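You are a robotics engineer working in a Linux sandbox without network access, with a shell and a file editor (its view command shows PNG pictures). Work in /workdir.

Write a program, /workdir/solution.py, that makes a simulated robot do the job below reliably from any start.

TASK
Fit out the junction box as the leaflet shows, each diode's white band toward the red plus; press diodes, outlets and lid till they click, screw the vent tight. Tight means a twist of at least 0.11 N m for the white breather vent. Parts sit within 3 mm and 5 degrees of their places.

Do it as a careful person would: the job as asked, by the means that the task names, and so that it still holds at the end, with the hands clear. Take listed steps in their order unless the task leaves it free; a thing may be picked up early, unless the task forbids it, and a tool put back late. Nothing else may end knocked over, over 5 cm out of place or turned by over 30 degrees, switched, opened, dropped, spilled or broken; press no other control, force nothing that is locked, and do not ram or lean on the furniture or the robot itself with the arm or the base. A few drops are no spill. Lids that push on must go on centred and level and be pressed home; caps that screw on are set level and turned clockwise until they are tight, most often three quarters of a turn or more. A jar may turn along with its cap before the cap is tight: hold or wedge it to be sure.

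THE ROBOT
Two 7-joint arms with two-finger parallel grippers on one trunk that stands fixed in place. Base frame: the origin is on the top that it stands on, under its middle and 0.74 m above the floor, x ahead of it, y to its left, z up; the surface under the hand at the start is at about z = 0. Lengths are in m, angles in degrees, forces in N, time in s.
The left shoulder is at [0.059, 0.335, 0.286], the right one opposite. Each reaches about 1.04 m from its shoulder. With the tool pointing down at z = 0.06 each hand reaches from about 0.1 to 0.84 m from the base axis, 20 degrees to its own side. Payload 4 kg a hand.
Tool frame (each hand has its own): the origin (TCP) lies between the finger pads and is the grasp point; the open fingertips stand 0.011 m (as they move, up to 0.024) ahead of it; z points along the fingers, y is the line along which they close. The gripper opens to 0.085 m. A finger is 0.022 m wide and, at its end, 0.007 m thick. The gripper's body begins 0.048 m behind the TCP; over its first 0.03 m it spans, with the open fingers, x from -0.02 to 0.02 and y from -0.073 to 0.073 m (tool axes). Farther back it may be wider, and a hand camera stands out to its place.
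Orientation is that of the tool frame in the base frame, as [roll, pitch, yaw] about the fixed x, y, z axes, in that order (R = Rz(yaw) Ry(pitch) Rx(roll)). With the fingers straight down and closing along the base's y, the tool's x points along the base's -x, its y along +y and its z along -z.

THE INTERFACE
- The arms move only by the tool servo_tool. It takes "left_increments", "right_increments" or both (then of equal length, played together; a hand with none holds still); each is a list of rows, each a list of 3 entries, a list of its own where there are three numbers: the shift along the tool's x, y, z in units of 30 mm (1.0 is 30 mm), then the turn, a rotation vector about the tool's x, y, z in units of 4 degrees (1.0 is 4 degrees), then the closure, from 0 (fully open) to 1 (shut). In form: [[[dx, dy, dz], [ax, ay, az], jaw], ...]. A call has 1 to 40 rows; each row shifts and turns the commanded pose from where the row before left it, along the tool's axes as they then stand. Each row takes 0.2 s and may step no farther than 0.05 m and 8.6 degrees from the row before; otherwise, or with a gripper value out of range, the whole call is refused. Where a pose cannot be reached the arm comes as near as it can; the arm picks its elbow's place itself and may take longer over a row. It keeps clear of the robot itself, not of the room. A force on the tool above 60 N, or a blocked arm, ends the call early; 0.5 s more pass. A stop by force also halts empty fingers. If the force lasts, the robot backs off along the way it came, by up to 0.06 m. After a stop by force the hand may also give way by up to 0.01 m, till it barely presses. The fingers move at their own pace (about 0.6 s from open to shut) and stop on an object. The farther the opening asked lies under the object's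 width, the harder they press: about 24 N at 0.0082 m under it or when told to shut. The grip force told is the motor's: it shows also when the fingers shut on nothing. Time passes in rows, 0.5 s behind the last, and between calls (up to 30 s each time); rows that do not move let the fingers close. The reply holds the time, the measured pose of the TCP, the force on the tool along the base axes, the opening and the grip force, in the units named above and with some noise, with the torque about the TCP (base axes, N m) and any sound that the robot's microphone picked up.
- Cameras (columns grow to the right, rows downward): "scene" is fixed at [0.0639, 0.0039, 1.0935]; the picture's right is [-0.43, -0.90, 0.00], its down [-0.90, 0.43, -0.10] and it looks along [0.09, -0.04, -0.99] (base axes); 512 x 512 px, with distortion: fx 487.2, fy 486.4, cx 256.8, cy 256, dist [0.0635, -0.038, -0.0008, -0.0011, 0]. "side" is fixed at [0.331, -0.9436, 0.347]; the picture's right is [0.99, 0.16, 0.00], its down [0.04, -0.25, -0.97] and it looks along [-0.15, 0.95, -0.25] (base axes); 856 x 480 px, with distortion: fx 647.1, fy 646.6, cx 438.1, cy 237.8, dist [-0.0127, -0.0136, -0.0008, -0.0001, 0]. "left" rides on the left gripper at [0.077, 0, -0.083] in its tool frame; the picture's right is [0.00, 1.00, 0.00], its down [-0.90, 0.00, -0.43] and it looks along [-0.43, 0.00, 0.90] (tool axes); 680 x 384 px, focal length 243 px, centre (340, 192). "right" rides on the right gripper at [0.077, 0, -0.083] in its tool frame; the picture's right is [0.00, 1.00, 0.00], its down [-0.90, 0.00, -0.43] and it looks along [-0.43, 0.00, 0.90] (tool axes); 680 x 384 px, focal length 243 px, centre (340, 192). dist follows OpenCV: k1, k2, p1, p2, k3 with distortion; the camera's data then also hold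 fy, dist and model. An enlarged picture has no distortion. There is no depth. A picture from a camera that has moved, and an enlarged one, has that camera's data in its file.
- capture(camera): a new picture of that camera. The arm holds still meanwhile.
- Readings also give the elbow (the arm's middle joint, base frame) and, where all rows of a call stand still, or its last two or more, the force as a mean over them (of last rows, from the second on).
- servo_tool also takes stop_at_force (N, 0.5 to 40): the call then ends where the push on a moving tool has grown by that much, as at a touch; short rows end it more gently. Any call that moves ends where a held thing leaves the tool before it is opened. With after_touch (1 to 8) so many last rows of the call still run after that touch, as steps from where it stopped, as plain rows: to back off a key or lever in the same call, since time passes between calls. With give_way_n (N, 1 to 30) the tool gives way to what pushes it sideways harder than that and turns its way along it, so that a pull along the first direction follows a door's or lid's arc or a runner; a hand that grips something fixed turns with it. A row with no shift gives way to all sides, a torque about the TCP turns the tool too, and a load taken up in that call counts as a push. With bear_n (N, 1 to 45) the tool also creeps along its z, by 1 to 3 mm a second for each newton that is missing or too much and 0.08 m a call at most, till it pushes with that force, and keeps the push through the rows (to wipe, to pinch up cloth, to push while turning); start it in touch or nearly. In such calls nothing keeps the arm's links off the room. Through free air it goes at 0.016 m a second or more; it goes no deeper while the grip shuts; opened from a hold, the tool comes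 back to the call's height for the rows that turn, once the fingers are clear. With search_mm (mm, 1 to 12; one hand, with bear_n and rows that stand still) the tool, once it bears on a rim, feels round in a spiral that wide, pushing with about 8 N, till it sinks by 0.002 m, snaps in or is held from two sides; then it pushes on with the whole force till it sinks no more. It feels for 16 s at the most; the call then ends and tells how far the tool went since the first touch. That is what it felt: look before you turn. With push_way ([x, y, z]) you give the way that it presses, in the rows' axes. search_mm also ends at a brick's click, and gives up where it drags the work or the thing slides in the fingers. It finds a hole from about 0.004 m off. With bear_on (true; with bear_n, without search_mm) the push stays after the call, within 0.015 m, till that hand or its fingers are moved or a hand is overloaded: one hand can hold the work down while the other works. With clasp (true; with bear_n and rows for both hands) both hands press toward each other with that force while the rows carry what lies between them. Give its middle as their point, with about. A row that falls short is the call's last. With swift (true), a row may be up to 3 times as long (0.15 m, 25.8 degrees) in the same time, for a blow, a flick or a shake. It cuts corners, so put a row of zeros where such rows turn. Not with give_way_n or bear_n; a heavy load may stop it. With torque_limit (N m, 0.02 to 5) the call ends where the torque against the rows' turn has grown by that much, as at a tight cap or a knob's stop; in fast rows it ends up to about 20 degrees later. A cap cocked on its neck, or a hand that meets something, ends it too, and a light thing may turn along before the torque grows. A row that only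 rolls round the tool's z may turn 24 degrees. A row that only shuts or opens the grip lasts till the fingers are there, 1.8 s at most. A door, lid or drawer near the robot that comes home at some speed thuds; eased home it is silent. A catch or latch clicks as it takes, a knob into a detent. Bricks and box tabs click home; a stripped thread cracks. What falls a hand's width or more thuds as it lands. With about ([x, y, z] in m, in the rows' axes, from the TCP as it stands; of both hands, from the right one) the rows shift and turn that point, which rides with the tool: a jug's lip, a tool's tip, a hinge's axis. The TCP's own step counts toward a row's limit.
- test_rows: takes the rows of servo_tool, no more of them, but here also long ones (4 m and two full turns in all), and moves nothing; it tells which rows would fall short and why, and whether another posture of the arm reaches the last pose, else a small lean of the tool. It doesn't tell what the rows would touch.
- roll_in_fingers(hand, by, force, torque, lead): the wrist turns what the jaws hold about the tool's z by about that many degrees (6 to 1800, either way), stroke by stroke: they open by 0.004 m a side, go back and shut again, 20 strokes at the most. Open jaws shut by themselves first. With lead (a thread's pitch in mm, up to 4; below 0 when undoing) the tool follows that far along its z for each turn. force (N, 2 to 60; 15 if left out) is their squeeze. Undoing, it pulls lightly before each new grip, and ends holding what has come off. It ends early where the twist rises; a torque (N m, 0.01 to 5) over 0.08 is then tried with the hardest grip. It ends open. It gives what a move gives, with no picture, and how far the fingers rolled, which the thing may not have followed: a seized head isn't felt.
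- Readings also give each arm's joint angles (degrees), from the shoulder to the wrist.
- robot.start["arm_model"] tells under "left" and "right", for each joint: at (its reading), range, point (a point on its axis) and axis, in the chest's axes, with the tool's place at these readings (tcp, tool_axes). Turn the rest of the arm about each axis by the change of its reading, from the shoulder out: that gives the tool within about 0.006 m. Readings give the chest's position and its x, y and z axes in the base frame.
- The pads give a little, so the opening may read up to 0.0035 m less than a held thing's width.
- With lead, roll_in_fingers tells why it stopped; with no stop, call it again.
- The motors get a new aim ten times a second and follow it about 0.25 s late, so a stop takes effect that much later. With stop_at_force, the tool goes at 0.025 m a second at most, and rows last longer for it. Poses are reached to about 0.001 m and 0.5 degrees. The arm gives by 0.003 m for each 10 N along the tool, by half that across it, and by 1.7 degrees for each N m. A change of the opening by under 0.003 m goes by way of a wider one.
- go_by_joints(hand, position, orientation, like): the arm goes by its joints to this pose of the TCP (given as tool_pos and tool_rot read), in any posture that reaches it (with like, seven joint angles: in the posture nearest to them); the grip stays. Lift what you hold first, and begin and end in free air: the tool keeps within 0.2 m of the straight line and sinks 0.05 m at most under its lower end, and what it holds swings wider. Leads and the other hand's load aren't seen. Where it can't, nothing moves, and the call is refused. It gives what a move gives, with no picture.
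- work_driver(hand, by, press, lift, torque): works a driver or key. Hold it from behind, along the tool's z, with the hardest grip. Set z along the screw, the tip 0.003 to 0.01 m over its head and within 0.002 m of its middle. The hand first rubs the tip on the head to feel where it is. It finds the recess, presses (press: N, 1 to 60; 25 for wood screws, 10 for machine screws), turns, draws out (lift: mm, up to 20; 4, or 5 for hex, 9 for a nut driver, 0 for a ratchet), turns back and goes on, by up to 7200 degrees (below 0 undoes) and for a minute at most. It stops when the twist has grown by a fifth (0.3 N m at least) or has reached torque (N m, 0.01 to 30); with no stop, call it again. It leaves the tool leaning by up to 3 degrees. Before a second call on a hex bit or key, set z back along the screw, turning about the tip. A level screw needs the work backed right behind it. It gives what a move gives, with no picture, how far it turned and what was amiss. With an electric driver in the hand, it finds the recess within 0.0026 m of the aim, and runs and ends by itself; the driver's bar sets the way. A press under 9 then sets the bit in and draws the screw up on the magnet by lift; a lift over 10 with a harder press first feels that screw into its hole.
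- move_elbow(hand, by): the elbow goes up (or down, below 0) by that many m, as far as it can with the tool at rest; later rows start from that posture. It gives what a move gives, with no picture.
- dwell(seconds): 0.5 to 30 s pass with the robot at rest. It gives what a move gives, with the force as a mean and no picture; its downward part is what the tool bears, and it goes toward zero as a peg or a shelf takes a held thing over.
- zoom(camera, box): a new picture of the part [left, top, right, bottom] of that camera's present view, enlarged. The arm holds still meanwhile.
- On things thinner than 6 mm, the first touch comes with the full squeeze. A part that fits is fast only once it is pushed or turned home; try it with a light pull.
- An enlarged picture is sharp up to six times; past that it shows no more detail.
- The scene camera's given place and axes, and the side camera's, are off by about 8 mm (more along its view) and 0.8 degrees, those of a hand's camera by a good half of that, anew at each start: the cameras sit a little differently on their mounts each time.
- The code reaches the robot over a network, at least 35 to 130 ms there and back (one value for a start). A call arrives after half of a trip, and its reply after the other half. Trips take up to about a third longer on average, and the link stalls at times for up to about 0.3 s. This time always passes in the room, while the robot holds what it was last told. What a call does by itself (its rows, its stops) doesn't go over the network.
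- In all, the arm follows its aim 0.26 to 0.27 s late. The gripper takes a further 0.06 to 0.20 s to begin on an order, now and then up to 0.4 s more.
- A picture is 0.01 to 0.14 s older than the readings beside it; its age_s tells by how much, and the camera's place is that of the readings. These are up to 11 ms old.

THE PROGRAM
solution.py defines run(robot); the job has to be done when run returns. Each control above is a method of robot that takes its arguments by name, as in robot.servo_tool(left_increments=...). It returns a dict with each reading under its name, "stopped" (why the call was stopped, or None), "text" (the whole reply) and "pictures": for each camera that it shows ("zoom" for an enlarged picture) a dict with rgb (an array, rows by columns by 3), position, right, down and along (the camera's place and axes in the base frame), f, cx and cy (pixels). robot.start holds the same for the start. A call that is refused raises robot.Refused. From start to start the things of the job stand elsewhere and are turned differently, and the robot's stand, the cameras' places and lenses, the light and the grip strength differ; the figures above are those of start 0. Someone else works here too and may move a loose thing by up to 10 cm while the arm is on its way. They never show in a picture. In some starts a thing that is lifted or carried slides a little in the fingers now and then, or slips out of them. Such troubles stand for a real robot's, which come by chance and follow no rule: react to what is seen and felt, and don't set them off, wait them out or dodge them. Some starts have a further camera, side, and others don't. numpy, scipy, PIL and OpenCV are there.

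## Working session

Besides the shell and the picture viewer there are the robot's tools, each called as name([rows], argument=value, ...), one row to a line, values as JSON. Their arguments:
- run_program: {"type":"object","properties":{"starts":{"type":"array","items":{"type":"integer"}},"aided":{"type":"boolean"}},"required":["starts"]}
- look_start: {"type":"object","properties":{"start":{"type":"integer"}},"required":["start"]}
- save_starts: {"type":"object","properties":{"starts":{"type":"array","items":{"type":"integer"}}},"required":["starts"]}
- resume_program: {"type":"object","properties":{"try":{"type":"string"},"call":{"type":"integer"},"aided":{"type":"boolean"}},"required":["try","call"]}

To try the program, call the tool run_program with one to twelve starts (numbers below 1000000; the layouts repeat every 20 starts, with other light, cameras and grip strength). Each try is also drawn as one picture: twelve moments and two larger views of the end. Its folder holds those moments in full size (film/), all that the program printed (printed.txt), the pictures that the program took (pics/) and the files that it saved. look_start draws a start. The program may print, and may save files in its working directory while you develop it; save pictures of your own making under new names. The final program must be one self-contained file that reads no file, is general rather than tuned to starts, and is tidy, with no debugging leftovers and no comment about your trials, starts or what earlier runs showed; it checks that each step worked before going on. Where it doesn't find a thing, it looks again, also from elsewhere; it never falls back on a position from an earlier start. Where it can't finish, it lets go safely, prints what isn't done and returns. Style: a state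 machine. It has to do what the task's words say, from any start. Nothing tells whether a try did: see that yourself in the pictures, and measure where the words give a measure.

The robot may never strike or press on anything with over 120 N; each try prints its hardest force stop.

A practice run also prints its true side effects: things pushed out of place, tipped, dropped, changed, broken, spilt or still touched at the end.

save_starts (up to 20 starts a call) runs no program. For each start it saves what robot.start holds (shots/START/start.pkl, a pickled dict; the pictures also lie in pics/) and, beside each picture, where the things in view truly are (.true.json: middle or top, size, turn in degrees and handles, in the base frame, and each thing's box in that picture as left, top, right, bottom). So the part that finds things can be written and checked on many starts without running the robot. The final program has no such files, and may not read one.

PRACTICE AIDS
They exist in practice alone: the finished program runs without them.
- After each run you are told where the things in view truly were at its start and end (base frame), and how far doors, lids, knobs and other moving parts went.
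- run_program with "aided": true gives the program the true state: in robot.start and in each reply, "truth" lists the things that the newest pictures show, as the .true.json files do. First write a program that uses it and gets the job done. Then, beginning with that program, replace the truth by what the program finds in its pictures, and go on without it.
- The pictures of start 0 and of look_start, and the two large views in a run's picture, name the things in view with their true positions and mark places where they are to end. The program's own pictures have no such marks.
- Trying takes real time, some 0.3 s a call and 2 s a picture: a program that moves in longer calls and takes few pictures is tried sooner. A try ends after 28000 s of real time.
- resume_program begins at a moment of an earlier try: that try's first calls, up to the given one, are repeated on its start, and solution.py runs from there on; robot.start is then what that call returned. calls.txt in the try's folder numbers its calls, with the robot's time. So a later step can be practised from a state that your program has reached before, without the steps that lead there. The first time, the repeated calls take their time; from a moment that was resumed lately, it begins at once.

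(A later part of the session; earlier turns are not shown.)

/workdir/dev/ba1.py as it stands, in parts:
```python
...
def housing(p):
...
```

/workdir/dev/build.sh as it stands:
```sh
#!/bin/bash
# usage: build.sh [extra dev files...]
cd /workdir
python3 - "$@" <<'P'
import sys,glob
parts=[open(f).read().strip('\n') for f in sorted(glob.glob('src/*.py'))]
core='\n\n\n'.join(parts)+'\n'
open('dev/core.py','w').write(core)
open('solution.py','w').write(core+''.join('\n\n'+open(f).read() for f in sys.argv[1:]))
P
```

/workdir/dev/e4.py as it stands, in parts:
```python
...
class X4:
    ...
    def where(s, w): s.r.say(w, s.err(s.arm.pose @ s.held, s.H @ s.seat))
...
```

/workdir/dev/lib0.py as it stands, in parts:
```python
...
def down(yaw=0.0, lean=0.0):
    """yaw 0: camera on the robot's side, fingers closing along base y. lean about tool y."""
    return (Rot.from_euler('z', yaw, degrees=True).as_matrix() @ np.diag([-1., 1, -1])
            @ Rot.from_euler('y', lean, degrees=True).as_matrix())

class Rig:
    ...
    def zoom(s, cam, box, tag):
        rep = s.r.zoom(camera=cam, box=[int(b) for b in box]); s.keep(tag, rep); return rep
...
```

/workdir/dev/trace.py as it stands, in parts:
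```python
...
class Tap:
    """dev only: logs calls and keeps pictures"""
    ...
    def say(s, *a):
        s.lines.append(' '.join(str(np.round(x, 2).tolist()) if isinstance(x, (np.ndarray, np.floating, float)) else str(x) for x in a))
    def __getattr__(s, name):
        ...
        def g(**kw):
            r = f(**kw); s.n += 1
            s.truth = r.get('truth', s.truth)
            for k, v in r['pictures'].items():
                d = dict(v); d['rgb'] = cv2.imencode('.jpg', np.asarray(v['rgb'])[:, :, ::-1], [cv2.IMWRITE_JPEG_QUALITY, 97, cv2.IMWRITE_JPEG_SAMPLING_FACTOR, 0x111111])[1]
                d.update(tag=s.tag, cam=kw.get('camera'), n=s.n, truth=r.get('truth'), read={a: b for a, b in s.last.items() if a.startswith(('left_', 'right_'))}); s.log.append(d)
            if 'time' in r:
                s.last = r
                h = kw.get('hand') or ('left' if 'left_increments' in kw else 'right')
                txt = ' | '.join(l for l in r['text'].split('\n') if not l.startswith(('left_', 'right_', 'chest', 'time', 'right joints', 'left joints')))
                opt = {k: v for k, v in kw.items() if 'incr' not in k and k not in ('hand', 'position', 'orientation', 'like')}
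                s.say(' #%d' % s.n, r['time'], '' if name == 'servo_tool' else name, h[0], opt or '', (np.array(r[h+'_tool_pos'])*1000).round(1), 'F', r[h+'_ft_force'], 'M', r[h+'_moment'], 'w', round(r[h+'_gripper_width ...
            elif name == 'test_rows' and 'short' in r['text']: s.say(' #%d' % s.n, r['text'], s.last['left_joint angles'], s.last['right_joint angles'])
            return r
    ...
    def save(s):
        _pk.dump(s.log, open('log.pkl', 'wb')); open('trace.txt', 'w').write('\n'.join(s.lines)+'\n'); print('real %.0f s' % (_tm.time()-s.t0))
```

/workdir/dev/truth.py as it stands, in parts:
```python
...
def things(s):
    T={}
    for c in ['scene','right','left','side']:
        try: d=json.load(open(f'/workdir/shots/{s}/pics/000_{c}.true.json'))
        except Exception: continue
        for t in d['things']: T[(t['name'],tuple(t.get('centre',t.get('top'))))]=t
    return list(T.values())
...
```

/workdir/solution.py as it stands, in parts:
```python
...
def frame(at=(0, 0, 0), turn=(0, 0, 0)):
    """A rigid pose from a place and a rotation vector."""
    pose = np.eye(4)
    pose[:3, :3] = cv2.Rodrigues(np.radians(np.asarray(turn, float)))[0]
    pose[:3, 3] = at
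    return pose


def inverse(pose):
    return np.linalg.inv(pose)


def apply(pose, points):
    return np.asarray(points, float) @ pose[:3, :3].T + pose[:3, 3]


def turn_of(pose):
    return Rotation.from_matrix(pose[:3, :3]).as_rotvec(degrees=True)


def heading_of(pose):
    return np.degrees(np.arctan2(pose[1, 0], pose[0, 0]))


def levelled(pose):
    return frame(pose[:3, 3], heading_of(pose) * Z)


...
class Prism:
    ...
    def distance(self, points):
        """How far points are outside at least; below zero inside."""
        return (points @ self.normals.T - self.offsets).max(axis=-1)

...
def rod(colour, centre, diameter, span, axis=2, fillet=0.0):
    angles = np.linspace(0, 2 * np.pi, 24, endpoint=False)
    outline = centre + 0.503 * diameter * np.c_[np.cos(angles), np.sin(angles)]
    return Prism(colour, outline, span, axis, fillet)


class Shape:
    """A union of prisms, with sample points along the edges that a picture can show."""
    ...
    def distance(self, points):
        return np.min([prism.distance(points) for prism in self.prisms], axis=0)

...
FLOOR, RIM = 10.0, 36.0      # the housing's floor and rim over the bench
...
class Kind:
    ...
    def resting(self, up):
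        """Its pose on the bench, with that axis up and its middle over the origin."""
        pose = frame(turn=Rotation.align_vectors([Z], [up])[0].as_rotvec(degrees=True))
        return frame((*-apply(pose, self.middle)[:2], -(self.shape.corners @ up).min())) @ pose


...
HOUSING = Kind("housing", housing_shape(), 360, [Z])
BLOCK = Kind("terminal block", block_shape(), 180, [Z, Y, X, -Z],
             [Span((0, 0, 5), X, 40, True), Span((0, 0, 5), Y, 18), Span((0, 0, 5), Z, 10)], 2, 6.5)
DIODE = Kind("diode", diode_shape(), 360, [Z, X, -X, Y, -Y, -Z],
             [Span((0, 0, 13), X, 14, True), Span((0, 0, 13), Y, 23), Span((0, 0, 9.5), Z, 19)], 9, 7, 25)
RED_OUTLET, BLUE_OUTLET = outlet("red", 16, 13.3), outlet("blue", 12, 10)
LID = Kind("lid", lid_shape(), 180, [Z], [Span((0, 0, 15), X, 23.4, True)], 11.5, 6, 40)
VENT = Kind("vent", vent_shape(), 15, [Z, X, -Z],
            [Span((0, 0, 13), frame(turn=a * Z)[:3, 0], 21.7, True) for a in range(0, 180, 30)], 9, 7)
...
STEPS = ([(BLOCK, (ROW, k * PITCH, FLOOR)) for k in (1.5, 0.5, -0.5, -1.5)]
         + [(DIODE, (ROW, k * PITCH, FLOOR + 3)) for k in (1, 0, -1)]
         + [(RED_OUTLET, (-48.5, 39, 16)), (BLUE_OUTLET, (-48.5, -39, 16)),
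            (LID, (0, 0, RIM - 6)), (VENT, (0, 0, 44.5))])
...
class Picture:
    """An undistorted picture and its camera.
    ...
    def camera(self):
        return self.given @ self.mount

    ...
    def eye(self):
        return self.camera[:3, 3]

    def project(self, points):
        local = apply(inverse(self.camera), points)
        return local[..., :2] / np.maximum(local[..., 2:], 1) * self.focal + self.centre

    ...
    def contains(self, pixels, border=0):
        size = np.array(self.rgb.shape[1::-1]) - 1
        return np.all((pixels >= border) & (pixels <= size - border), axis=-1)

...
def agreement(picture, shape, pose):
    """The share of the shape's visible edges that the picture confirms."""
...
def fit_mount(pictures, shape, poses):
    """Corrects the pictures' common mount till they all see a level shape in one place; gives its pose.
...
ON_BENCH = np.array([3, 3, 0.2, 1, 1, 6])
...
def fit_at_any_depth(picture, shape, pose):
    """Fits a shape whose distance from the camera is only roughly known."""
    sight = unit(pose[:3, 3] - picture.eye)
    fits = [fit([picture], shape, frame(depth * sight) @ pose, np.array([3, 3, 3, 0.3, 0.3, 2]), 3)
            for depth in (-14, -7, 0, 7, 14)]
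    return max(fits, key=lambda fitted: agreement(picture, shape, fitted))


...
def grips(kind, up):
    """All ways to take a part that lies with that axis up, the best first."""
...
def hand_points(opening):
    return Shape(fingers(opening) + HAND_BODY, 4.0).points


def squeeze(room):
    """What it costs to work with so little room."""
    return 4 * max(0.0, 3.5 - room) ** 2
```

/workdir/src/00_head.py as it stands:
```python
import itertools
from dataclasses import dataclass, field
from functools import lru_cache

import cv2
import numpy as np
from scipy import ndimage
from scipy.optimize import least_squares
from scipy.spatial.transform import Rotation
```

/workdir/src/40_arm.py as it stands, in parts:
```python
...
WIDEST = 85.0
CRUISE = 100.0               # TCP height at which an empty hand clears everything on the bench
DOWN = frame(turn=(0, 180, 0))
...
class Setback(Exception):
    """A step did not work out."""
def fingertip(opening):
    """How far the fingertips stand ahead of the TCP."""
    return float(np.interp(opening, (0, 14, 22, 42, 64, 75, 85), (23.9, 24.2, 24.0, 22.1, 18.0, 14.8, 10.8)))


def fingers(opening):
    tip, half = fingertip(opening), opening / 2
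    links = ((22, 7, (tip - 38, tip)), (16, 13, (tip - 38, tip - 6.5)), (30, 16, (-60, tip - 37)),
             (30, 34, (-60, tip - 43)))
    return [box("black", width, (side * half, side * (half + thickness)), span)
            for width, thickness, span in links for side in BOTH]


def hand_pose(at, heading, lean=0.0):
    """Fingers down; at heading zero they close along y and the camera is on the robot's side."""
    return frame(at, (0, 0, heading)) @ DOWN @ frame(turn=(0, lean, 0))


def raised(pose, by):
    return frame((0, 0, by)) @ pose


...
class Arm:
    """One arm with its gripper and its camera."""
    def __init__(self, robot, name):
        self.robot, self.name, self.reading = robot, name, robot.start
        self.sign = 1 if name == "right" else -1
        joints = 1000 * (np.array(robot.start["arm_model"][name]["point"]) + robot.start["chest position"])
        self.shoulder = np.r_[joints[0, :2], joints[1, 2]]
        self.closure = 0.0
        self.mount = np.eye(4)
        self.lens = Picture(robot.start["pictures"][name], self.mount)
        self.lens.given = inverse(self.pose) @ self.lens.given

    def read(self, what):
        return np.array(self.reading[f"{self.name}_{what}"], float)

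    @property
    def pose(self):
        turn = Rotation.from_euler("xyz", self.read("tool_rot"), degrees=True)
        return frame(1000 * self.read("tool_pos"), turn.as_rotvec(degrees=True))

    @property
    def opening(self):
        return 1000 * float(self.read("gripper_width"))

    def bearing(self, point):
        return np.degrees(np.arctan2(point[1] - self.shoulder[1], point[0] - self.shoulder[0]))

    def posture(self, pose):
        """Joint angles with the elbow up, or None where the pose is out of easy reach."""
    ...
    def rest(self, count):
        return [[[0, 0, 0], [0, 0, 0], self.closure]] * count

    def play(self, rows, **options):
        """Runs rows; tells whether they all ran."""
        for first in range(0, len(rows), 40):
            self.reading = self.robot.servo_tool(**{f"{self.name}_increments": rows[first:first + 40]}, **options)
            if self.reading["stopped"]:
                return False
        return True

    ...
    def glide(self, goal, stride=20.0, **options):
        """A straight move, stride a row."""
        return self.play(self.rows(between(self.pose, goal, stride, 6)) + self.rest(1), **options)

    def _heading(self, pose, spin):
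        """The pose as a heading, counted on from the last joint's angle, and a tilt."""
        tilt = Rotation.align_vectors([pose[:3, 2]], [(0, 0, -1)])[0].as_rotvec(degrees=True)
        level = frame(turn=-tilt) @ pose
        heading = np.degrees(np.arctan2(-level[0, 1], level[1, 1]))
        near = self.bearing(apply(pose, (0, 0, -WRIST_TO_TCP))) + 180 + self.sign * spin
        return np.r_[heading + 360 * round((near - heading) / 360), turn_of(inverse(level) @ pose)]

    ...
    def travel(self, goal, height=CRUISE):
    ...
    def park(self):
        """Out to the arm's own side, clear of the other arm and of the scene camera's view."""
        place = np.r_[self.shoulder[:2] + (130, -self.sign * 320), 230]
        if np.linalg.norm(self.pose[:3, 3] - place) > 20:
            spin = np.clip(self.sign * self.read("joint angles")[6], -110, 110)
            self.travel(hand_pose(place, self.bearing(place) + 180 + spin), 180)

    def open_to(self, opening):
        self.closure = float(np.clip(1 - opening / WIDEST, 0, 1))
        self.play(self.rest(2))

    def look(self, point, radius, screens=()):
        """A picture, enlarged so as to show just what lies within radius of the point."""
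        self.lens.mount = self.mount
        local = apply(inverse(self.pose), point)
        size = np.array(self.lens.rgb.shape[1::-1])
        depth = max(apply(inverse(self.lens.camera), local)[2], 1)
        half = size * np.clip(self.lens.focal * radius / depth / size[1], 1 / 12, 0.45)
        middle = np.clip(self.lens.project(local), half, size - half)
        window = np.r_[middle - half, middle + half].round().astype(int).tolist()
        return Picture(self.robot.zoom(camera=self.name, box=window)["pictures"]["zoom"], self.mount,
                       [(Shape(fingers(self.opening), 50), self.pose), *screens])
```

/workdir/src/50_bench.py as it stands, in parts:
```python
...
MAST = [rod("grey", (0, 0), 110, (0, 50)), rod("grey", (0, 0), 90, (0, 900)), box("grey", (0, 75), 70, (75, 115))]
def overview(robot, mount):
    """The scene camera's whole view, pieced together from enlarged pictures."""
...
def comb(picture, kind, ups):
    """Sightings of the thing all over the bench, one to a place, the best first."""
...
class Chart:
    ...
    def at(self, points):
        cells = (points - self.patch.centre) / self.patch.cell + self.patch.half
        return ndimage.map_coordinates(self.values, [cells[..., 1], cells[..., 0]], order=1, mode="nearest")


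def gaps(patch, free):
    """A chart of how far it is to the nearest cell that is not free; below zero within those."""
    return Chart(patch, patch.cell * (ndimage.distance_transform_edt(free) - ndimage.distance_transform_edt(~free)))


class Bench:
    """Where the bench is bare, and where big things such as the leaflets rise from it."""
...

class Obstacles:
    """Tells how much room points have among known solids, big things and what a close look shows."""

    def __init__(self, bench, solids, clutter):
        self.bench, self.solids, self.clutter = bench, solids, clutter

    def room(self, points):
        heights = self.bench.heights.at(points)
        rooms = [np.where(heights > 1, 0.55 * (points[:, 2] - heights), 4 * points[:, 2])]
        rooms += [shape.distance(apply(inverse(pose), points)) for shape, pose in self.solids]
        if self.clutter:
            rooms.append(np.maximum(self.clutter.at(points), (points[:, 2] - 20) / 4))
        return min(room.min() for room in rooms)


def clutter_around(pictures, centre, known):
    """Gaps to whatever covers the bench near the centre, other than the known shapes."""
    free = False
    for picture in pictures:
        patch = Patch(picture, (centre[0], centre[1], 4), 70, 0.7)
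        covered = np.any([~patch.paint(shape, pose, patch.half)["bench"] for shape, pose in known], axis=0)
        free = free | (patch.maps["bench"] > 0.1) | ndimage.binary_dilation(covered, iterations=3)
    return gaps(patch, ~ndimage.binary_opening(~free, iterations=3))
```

```bash
cd /workdir; python3 - <<'P'
a=open('src/40_arm.py').read()
a=a.replace('''        return Picture(self.robot.zoom(camera=self.name, box=window)["pictures"]["zoom"], self.mount,
                       [(Shape(fingers(self.opening), 50), self.pose), *screens])''','''        picture = Picture(self.robot.zoom(camera=self.name, box=window)["pictures"]["zoom"], self.mount,
                          [(Shape(fingers(self.opening), 50), self.pose), *screens])
        picture.given = self.pose @ self.lens.given
        return picture''')
a=a.replace('''    def bearing(self, point):''','''    @property
    def spin(self):
        return self.sign * self.read("joint angles")[6]

    def bearing(self, point):''')
a=a.replace('spin = np.clip(self.sign * self.read("joint angles")[6], -110, 110)','spin = np.clip(self.spin, -110, 110)')
a=a.replace('''    def _heading(self''','''    def feel(self, goal, stride):
        """A slow straight move that ends at a touch; tells whether it got there untouched."""
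        return self.glide(goal, stride, stop_at_force=4)

    def bear(self, force, rows, **options):
        """Pushes straight down."""
        self.play(self.rest(rows), bear_n=force, push_way=(-self.pose[2, :3]).tolist(), **options)

    def rise(self, by):
        """Goes straight up, taking back first what the arm gave under a push."""
        self.glide(raised(self.pose, by + 0.45 * max(0.0, self.read("ft_force")[2] - 1)), 10)

    def _heading(self''')
a=a.replace('''            if self.reading["stopped"]:
                return False
''','''            self.heard += self.reading["text"].lower()
            if self.reading["stopped"]:
                return False
''').replace('''        self.closure = 0.0
''','''        self.closure, self.heard = 0.0, ""
''')
open('src/40_arm.py','w').write(a)
h=open('src/00_head.py').read().replace('from functools','from enum import Enum, auto\nfrom functools')
open('src/00_head.py','w').write(h)
t=open('dev/trace.py').read()
t=t.replace("if not l.startswith(('left_', 'right_', 'chest', 'time', 'right joints', 'left joints'))","if l.split(':')[0] not in s.start and not l.startswith(('right joints', 'left joints', 'stops so far'))")
open('dev/trace.py','w').write(t)
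P
cat > src/70_job.py <<'P'
# ---------------------------------------------------------------- the job

IN_HAND = np.array([2, 0.3, 0.25, 0.7, 4, 1.5])
IN_NEST = np.array([1, 1, 0, 0, 0, 1])
IN_SEAT = np.array([0.5, 0.5, 2, 3, 3, 2])
SETBACKS_A_STEP = 8


class State(Enum):
    SURVEY = auto()
    CALIBRATE = auto()
    FIND = auto()
    PICK = auto()
    SET_DOWN = auto()
    CARRY = auto()
    INSERT = auto()
    PRESS = auto()
    SCREW = auto()
    CHECK = auto()
    RECOVER = auto()
    FINISH = auto()
    DONE = auto()


class Job:
    """The state machine: each state is the method of its name, which returns the next state."""

    def __init__(self, robot):
        self.robot = robot
        self.arms = [Arm(robot, name) for name in ("left", "right")]
        self.arm = self.arms[0]
        self.trunk = Shape(MAST + [rod("white", arm.shoulder[:2], 110, (0, 360)) for arm in self.arms], 100)
        self.steps = list(STEPS)
        self.fitted = []             # each fitted part's shape and seat
        self.setbacks = 0
        self.scene_mount = np.eye(4)
        self.scene = self.bench = self.housing = None
        self.visited = []            # places looked at since the scene's picture was taken
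        self.last_seen = None        # where the part in work was left or lost
        self.failed = []             # tool poses at which a pick came to nothing
        self.part = self.clutter = self.grip = self.seat = None
        self.held = None             # the part in the tool's frame

    def run(self):
        state = State.SURVEY
        while state is not State.DONE:
            try:
                state = getattr(self, state.name.lower())()
            except (Setback, self.robot.Refused) as trouble:
                print(f"{state.name.lower()}: {trouble}")
                self.setbacks += 1
                if state is State.FINISH:
                    break
                state = State.RECOVER if self.setbacks < SETBACKS_A_STEP else State.FINISH
        print("Not done: " + ", ".join(kind.name for kind, _ in self.steps) if self.steps else "All parts are fitted.")

    # ------------------------------------------------------------ what is known

    @property
    def kind(self):
        return self.steps[0][0]

    def assembly(self):
        return [(HOUSING.shape, self.housing)] + [(shape, self.housing @ seat) for shape, seat in self.fitted]

    def room(self, tool, opening, clutter=None):
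        """How much room the hand has at that pose."""
        points = apply(tool, hand_points(opening))
        low = points[points[:, 2] < max(70, points[:, 2].min() + 1)]
        rooms = [self.trunk.distance(points), 4 * low[:, 2]]
        if self.bench:
            rooms += [self.bench.room(points)]
            rooms += [shape.distance(apply(inverse(pose), low)) for shape, pose in self.assembly()]
        if clutter:
            rooms += [np.maximum(clutter.at(low), (low[:, 2] - 20) / 4)]
        return min(room.min() for room in rooms)

    def use(self, arm):
        if arm is not self.arm:
            self.arm.park()
            self.arm = arm

    def off_seat(self):
        """The held part's pose as seen from its seat."""
        return inverse(self.housing @ self.seat) @ self.arm.pose @ self.held

    # ------------------------------------------------------------ looking

    def viewpoints(self, arm, place, height):
        """Two poses that show the place from different sides with little turning, or None."""
        options = []
        for side, heading in itertools.product(range(0, 360, 45), range(0, 360, 30)):
            pose = hand_pose((0, 0, height), heading)
            pose[:2, 3] = (place + apply(frame(turn=side * Z), 0.65 * height * X) - (pose @ arm.lens.given)[:3, 3])[:2]
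            joints = arm.posture(pose)
            in_view = arm.lens.contains(arm.lens.project(apply(inverse(pose), place)), 55)
            if in_view and joints is not None and self.room(pose, WIDEST) > 25:
                options.append((side, arm.sign * joints[6], pose))
        pairs = [(abs(a[1] - arm.spin) + abs(b[1] - a[1]) + 200 * np.cos(np.radians(a[0] - b[0])), [a[2], b[2]])
                 for a, b in itertools.permutations(options, 2) if a[0] != b[0]]
        return min(pairs, key=lambda pair: pair[0])[1] if pairs else None

    def visit(self, place, height):
        """Takes the handiest arm to each of two viewpoints of the place, yielding at each."""
        def effort(arm):
            return abs(np.linalg.norm((place - arm.shoulder)[:2]) - 430) + 150 * (arm is not self.arm)

        for arm in sorted(self.arms, key=effort):
            poses = self.viewpoints(arm, place, height)
            if poses:
                self.use(arm)
                arm.closure = 0.0
                for pose in poses:
                    arm.travel(pose)
                    yield
                return

    def leads(self, kind):
        """Yields places where the thing may be, looking ever harder."""
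        if self.last_seen is not None:
            yield self.last_seen
        for afresh in (False, True):
            if afresh:
                self.arm.park()
                self.scene, self.visited = overview(self.robot, self.scene_mount), []
            for pose in comb(self.scene, kind, kind.ups if afresh else [Z]) if self.scene else []:
                yield apply(pose, kind.middle)
        for place in itertools.product((400, 260, 120), (0, -190, 190, -380, 380), (0,)):
            for _ in itertools.islice(self.visit(np.array(place), 200), 1):
                for merit, pose in locate([self.arm.look(place, 200)], kind, kind.ups, place, 130)[:2]:
                    if merit > 0.25:
                        yield apply(pose, kind.middle)

    def inspect(self, place):
        """Looks closely at a place; tells whether the part in work lies there."""
        kind = self.kind
        pictures = [self.arm.look(place, kind.radius + 45, self.assembly()) for _ in self.visit(place, CRUISE)]
        sightings = locate(pictures, kind, kind.ups, place, 30) if pictures else []
        if not sightings or sightings[0][0] < 0.4:
            return False
        self.part = sightings[0][1]
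        self.last_seen = apply(self.part, kind.middle)
        self.clutter = clutter_around(pictures, self.last_seen, self.assembly() + [(kind.shape, self.part)])
        return True

    def sight(self, pose, slack, axes=None):
        """The part's pose from a close look at where it should be."""
        picture = self.arm.look(apply(pose, self.kind.middle), self.kind.radius + 10, self.assembly())
        pose = fit([picture], self.kind.shape, pose, slack, 2.5, axes)
        if agreement(picture, self.kind.shape, pose) < 0.55:
            raise Setback(f"the {self.kind.name} is not where it should be")
        return pose

    def sight_in_hand(self):
        tool = self.arm.pose
        if abs(self.arm.opening - self.grip.width) > 4:
            raise Setback(f"the fingers do not hold the {self.kind.name}")
        self.held = inverse(tool) @ self.sight(tool @ self.held, IN_HAND, tool @ frame(18 * Z))

    # ------------------------------------------------------------ choosing

    def seat_for(self, arm, grip):
        """Of the seat's equal poses the one that suits the arm and the grip, or None."""
        options = []
        for heading in np.arange(0, 360, self.kind.period):
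            seat = frame(self.steps[0][1], heading * Z)
            joints = arm.posture(self.housing @ seat @ grip.pose)
            if joints is not None:
                options.append((abs(joints[6]), heading, seat))
        return next((seat for _, _, seat in sorted(options)
                     if self.room(self.housing @ seat @ grip.pose, grip.width + 6) > 0.5), None)

    def choose_grip(self):
        """The best arm and grip for the part as it lies, and the seat that goes with them."""
        up = max(self.kind.ups, key=lambda axis: self.part[2, :3] @ axis)
        best, lowest = None, 400
        for grip, arm in itertools.product(grips(self.kind, up), self.arms):
            if grip.cost > lowest:
                break
            tool = self.part @ grip.pose
            joints = arm.posture(tool)
            if joints is None or arm.posture(raised(tool, 70)) is None:
                continue
            cost = grip.cost + (abs(arm.sign * joints[6] - arm.spin) / 100 if arm is self.arm else 15)
            cost += sum(30 for other, pose in self.failed if other is arm and np.allclose(pose[:3, :3], tool[:3, :3], atol=0.1))
            cost += squeeze(self.room(tool, grip.opening, self.clutter)) if cost < lowest else 0
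            if cost < lowest:
                seat = self.seat_for(arm, grip) if grip.next_up is None else None
                if seat is not None or grip.next_up is not None:
                    best, lowest = (arm, grip, seat), cost
        if best is None:
            raise Setback(f"no grip reaches the {self.kind.name}")
        return best

    def choose_spot(self, up):
        """A pose on bare bench where the held part can be left with that axis up."""
        arm, options = self.arm, []
        for x, y in itertools.product(range(190, 400, 15), range(-330, 331, 15)):
            gap = self.bench.gaps.at(np.array([[x, y, 0.0]]))[0]
            options.append((np.hypot(*(arm.pose[:2, 3] - (x, y))) / 10 - min(gap, self.kind.radius + 50), x, y))
        for _, x, y in sorted(options):
            spots = []
            for heading in range(0, 360, 20):
                spot = frame((x, y, 0), heading * Z) @ self.kind.resting(up)
                tool = spot @ inverse(self.held)
                joints = arm.posture(tool)
                if joints is not None and arm.posture(raised(tool, 70)) is not None \
                        and self.room(tool, self.grip.opening, self.bench.gaps) > 2:
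                    spots.append((abs(arm.sign * joints[6] - arm.spin) + abs(joints[4]), heading, spot))
            if spots:
                return min(spots)[2]
        raise Setback("there is no room to set the part down")

    # ------------------------------------------------------------ the states

    def survey(self):
        for arm in self.arms:
            arm.park()
        self.scene_mount[:] = np.eye(4)
        self.scene = overview(self.robot, self.scene_mount)
        sightings = comb(self.scene, HOUSING, [Z])
        if not sightings:
            raise Setback("the housing is not to be seen")
        self.housing = levelled(sightings[0])
        return State.CALIBRATE

    def calibrate(self):
        """Finds how each camera sits on its mount, from several views of the empty housing."""
        rough = self.housing[:3, 3]
        for arm in self.arms:
            self.use(arm)
            pictures, poses = [], []
            for spin, aside, height in ((-80, 0, 110), (-80, 90, 210), (80, -90, 210), (80, 0, 110)):
                arm.travel(hand_pose(rough + height * Z, arm.bearing(rough) + 180 + spin) @ frame((-30, aside, 0)))
                picture = arm.look(rough + 20 * Z, 110)
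                for _, pose in locate([picture], HOUSING, [Z], rough, 45)[:1]:
                    pictures.append(picture)
                    poses.append(fit_at_any_depth(picture, HOUSING.shape, levelled(pose)))
            if len(pictures) < 3:
                raise Setback("the hand's camera does not find the housing")
            self.housing = fit_mount(pictures, HOUSING.shape, poses)
            if min(agreement(picture, HOUSING.shape, self.housing) for picture in pictures) < 0.55:
                raise Setback("the views of the housing disagree")
        self.scene_mount[:] = inverse(self.scene.given) @ frame(self.housing[:3, 3] - rough) @ self.scene.given
        self.bench = Bench(self.scene, self.housing)
        return State.FIND

    def find(self):
        for place in self.leads(self.kind):
            fresh = place is self.last_seen or all(np.linalg.norm(place - other) > 15 for other in self.visited)
            if fresh and self.bench.room(place[None] * (1, 1, 0))[0] > 0:
                self.visited.append(place)
                self.last_seen = None
                if self.inspect(place):
                    return State.PICK
        raise Setback(f"no {self.kind.name} is to be seen")

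    def pick(self):
        arm, self.grip, self.seat = self.choose_grip()
        grip = self.grip
        self.failed.append((arm, self.part @ grip.pose))
        self.use(arm)
        arm.closure = 1 - grip.opening / WIDEST
        arm.travel(raised(self.part @ grip.pose, 55))
        for height in (20, 0):
            self.part = self.sight(self.part, ON_BENCH)
            if not arm.feel(raised(self.part @ grip.pose, height), 5):
                raise Setback(f"the fingers meet something beside the {self.kind.name}")
        self.part = self.sight(self.part, ON_BENCH)
        arm.open_to(0)
        self.held = inverse(arm.pose) @ self.part
        self.held[1, 3] -= (self.held @ grip.pose @ frame(18 * Z))[1, 3]
        arm.rise(12)
        self.sight_in_hand()
        self.failed = []
        return State.CARRY if grip.next_up is None else State.SET_DOWN

    def set_down(self):
        """Stands the part on bare bench, turned as the grip allows, to take it anew."""
        arm = self.arm
        spot = self.choose_spot(Z if self.grip.next_up is None else self.grip.next_up)
        arm.travel(raised(spot @ inverse(self.held), 30), 85)
        self.sight_in_hand()
        arm.feel(raised(spot @ inverse(self.held), 4), 5)
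        arm.feel(raised(spot @ inverse(self.held), -4), 1)
        self.last_seen = apply(spot, self.kind.middle)
        self.let_go()
        return State.FIND

    def let_go(self):
        self.arm.open_to(self.grip.width + 8)
        self.held = None
        self.arm.rise(25)

    def carry(self):
        """Brings the part just over its seat, measuring both with the same camera."""
        arm, kind = self.arm, self.kind
        goal = raised(self.housing @ self.seat @ inverse(self.held), max(kind.entry + 10, RIM + 10 - self.seat[2, 3]))
        arm.travel(goal, goal[2, 3])
        self.sight_in_hand()
        picture = arm.look(apply(self.housing, 20 * Z), 85, self.assembly()[1:] + [(kind.shape, arm.pose @ self.held)])
        self.housing = fit([picture], HOUSING.shape, self.housing, IN_NEST, 1.5)
        for tolerance in (0.4, 0.5, 0.6, 0.7):
            arm.feel(raised(self.housing @ self.seat @ inverse(self.held), kind.entry + 2.5), 5)
            if np.hypot(*self.off_seat()[:2, 3]) < tolerance:
                break
        return State.INSERT

    def insert(self):
        arm, kind = self.arm, self.kind
        arm.heard = ""
        arm.feel(raised(arm.pose, -self.off_seat()[2, 3] - 2), 1.5)
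        if self.off_seat()[2, 3] > kind.entry - 2.5:
            arm.bear(10, 5, search_mm=2.5)
        if self.off_seat()[2, 3] > 1:
            arm.bear(8, 10)
        self.sight_in_hand()
        if kind is VENT:
            return State.SCREW
        if self.off_seat()[2, 3] > kind.entry - 2.5:
            raise Setback(f"the {kind.name} does not go in")
        self.let_go()
        return State.PRESS if kind.push else State.CHECK

    def press(self):
        """Presses on the part's top with the shut fingers."""
        arm, kind = self.arm, self.kind
        top = hand_pose(apply(self.housing @ self.seat, (kind.top + fingertip(0)) * Z), heading_of(arm.pose @ DOWN))
        arm.open_to(0)
        arm.feel(raised(top, arm.pose[2, 3] - top[2, 3]), 5)
        arm.feel(raised(top, -3), 2)
        for force in (12, 20, 30, 42):
            arm.bear(force, 8)
            if "click" in arm.heard:
                break
        proud = arm.pose[2, 3] - top[2, 3]
        arm.rise(15)
        arm.open_to(60)
        if proud > 1.2:
            raise Setback(f"the {kind.name} does not click home")
        return State.CHECK

    def screw(self):
        arm = self.arm
        arm.reading = self.robot.roll_in_fingers(hand=arm.name, by=1080, force=15, torque=0.16, lead=1.5)
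        self.let_go()
        return State.CHECK

    def check(self):
        """Looks whether the part sits in its seat."""
        off = inverse(self.housing @ self.seat) @ self.sight(self.housing @ self.seat, IN_SEAT)
        if np.linalg.norm(off[:3, 3]) > 2 or np.linalg.norm(turn_of(off)) > 4:
            print("OFF", off[:3, 3], turn_of(off))
        self.fitted.append((self.steps.pop(0)[0].shape, self.seat))
        self.setbacks, self.last_seen = 0, None
        return State.FIND if self.steps else State.FINISH

    def recover(self):
        arm = self.arm
        if self.bench is None:
            return State.SURVEY
        if self.held is not None and abs(arm.opening - self.grip.width) < 4:
            arm.rise(20)
            return State.SET_DOWN
        if self.held is not None:
            self.held = self.scene = self.last_seen = None
        arm.rise(max(0.0, CRUISE - arm.pose[2, 3]))
        return State.FIND

    def finish(self):
        if self.held is not None:
            self.set_down()
        self.arm.park()
        return State.DONE


def run(robot):
    Job(robot).run()
P
python3 - <<'P'
s=open('/workdir/src/50_bench.py').read()
a=s.index('\n\nclass Obstacles'); b=s.index('def clutter_around')
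s=s[:a]+'''
    def room(self, points):
        """How far points are from the big things."""
        heights = self.heights.at(points)
        return np.where(heights > 1, 0.55 * (points[:, 2] - heights), np.inf)


'''+s[b:]
open('/workdir/src/50_bench.py','w').write(s)
P
cat > dev/watch.py <<'P'
_fit, _locate = fit, locate
def _err(a, b): d = inverse(b) @ a; return np.r_[d[:3, 3], turn_of(d)]
_KINDS = (HOUSING, BLOCK, DIODE, RED_OUTLET, BLUE_OUTLET, LID, VENT)
RESUME = None
def watched(robot, cls=None):
    global fit, locate
    R = Tap(robot); depth = [0]
    def fit(pictures, shape, pose, *a, **k):
        q = _fit(pictures, shape, pose, *a, **k)
        if not depth[0] and R.tag != 'calibrate':
            name = ([k.name for k in _KINDS if k.shape is shape]+['other'])[0]
            R.log[-1].setdefault('fits', []).append((name, q)); R.log[-1]['camera'] = pictures[-1].camera
            R.say('   fit', name, _err(q, pose), agreement(pictures[-1], shape, q))
        return q
    def locate(pictures, kind, *a, **k):
        depth[0] += 1; r = _locate(pictures, kind, *a, **k); depth[0] -= 1
        if len(pictures) > 1:
            R.say('   locate', kind.name, [(round(float(m), 2), p[:3, 3].round(1).tolist(), p[2, :3].round(2).tolist()) for m, p in r[:2]])
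            for d, p in zip(R.log[-len(pictures):], pictures):
                d['camera'] = p.camera; d['place'] = a[1]
                if r: d.setdefault('fits', []).append((kind.name, r[0][1]))
        return r
    job = (cls or Job)(R); R.snaps = {}
    def wrap(name):
        f = getattr(job, name)
        def g():
            R.tag = name; R.say('==', name.upper(), job.kind.name if job.steps else '', 'call', R.n, 'cpu %.0f' % _tm.process_time())
            R.snaps[R.n] = _pk.loads(_pk.dumps(dict(state=name, done=len(job.fitted), seats=[s for _, s in job.fitted], arm=job.arm.name, grip=job.grip and vars(job.grip),
                arms=[(a.mount, a.lens.given, a.closure) for a in job.arms], **{k: getattr(job, k) for k in ('housing', 'held', 'seat', 'part', 'last_seen', 'scene_mount')})))
            try: return f()
            except (Setback, R.Refused) as e: R.say('!! SETBACK', e); raise
            finally:
                if name == 'pick' and job.grip: R.say('   grip', job.arm.name, job.grip.width, job.grip.opening, job.grip.cost, job.grip.next_up)
        setattr(job, name, g)
    for s in State:
        if s is not State.DONE: wrap(s.name.lower())
    off = job.off_seat; last = [0]
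    def off_seat():
        o = off()
        if last[0] != R.n: R.say('   off', _err(o, np.eye(4))); last[0] = R.n
        return o
    job.off_seat = off_seat
    return R, job
def run(robot):
    R, job = watched(robot)
    try: job.run()
    finally: R.save(); _pk.dump(R.snaps, open('snaps.pkl', 'wb'))
P
dev/build.sh dev/trace.py dev/watch.py; python3 -c "import runpy; runpy.run_path('solution.py')"; python3 -m pyflakes solution.py 2>&1 | head
```

```text
python3.13: No module named pyflakes
```

run_program(starts=[3,12], aided=true)

```text
start 3: the program ran to its end; ended at 812 s after 623 calls; force stops 0; side effects: none; picture: runs/014_start3/film.png
truly, at the start (base frame, m): brass terminal block middle [0.244, 0.177, 0.005], turned 73.0 degrees; brass terminal block middle [0.241, 0.113, 0.005], turned -174.0 degrees; brass terminal block middle [0.489, -0.058, 0.005], turned 57.0 degrees; brass terminal block middle [0.129, -0.03, 0.005], turned -117.0 degrees; bypass diode middle [0.291, 0.075, 0.01], turned -93.0 degrees; bypass diode middle [0.346, -0.181, 0.01], turned 17.0 degrees; bypass diode middle [0.481, -0.124, 0.01], turned -74.0 degrees; red cable outlet middle [0.25, -0.092, 0.01], turned 26.0 degrees; blue cable outlet middle [0.22, -0.237, 0.01], turned 174.0 degrees; finned lid middle [0.418, -0.304, 0.011], turned -86.0 degrees; white breather vent middle [0.269, 0.013, 0.01], turned -50.0 degrees; junction box leaflet middle [0.637, -0.08, 0.133], turned -90.0 degrees; diode board middle [0.408, 0.11, 0.006], turned -90.0 degrees; junction box housing middle [0.378, -0.08, 0.021], turned -90.0 degrees; scrap tray middle [0.428, 0.33, 0.015], turned -90.0 degrees; worn wheel middle [0.288, 0.34, 0.013], turned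 -90.0 degrees
truly, at the end (base frame, m): brass terminal block middle [0.384, -0.04, 0.015], turned 89.0 degrees; brass terminal block middle [0.384, -0.092, 0.015], turned 90.0 degrees; brass terminal block middle [0.384, -0.066, 0.015], turned 90.0 degrees; brass terminal block middle [0.384, -0.118, 0.015], turned -90.0 degrees; bypass diode middle [0.384, -0.079, 0.023], turned -90.0 degrees; bypass diode middle [0.384, -0.053, 0.023], turned -90.0 degrees; bypass diode middle [0.384, -0.105, 0.023], turned -90.0 degrees; red cable outlet middle [0.329, -0.04, 0.026], turned -90.0 degrees; blue cable outlet middle [0.329, -0.118, 0.026], turned -90.0 degrees; finned lid middle [0.418, -0.304, 0.011], turned -86.0 degrees; white breather vent middle [0.269, 0.013, 0.01], turned -50.0 degrees; roller parts board middle [0.368, 0.62, 0.01], turned -90.0 degrees; untidy teal t-shirt middle [0.316, -0.79, 0.008], its own corners (two of the hem, then the upper outer ends) [[0.125, -0.697, 0.002], [0.232, -0.61, 0.002], [0.13, -0.799, 0.008], [0.117, -0.723, 0.001]], the middle of its top edge [0.453, -0.603, 0.011], 33% lying open; new wheel middle [0.428, 0.62, 0.021], turned -90.0 degrees; worn wheel middle [0.288, 0.34, 0.013], turned -90.0 degrees
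insert: the terminal block is not where it should be
OFF [ 0.12384211 -0.56611856  3.05227821] [-7.28301354  0.67544644 -0.04473868]
find: no lid is to be seen
find: no lid is to be seen
find: it found no way there; nothing moved
find: it found no way there; nothing moved
find: it found no way there; nothing moved
find: it found no way there; nothing moved
find: it found no way there; nothing moved
find: it found no way there; nothing moved
Not done: lid, vent
real 997 s

start 12: the program ran to its end; ended at 701 s after 438 calls; force stops 0; side effects: none; picture: runs/014_start12/film.png
truly, at the start (base frame, m): brass terminal block middle [0.486, -0.008, 0.005], turned -113.0 degrees; brass terminal block middle [0.115, 0.206, 0.005], turned -123.0 degrees; brass terminal block middle [0.5, 0.167, 0.005], turned 129.0 degrees; brass terminal block middle [0.116, 0.051, 0.005], turned 41.0 degrees; bypass diode middle [0.456, -0.203, 0.01], turned 115.0 degrees; bypass diode middle [0.314, 0.141, 0.01], turned 111.0 degrees; bypass diode middle [0.273, 0.213, 0.01], turned 7.0 degrees; red cable outlet middle [0.26, 0.071, 0.01], turned -42.0 degrees; blue cable outlet middle [0.226, -0.119, 0.01], turned 122.0 degrees; finned lid middle [0.368, -0.332, 0.011], turned 19.0 degrees; white breather vent middle [0.257, -0.004, 0.01], turned -86.0 degrees; junction box leaflet middle [0.637, -0.08, 0.133], turned -90.0 degrees; junction box housing middle [0.378, -0.08, 0.021], turned -90.0 degrees; diode board middle [0.408, 0.11, 0.006], turned -90.0 degrees; scrap tray middle [0.428, 0.33, 0.015], turned -90.0 degrees; worn wheel middle [0.288, 0.34, 0.013], turned -90.0 degrees
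truly, at the end (base frame, m): brass terminal block middle [0.384, -0.093, 0.015], turned 90.0 degrees; brass terminal block middle [0.384, -0.119, 0.015], turned 90.0 degrees; brass terminal block middle [0.384, -0.067, 0.015], turned -90.0 degrees; brass terminal block middle [0.384, -0.041, 0.015], turned -90.0 degrees; bypass diode middle [0.384, -0.106, 0.023], turned -90.0 degrees; bypass diode middle [0.384, -0.054, 0.023], turned -90.0 degrees; bypass diode middle [0.384, -0.08, 0.023], turned -90.0 degrees; red cable outlet middle [0.329, -0.041, 0.026], turned -90.0 degrees; blue cable outlet middle [0.329, -0.119, 0.026], turned -90.0 degrees; finned lid middle [0.378, -0.08, 0.041], turned 90.0 degrees; white breather vent middle [0.378, -0.08, 0.055], turned -19.0 degrees; roller parts board middle [0.368, 0.62, 0.01], turned -90.0 degrees; untidy teal t-shirt middle [0.316, -0.79, 0.008], its own corners (two of the hem, then the upper outer ends) [[0.125, -0.697, 0.002], [0.232, -0.61, 0.002], [0.13, -0.799, 0.008], [0.117, -0.723, 0.001]], the middle of its top edge [0.453, -0.603, 0.011], 33% lying open; new wheel middle [0.428, 0.62, 0.021], turned -90.0 degrees; worn wheel middle [0.288, 0.34, 0.013], turned -90.0 degrees
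pick: the terminal block is not where it should be
All parts are fitted.
real 992 s
```

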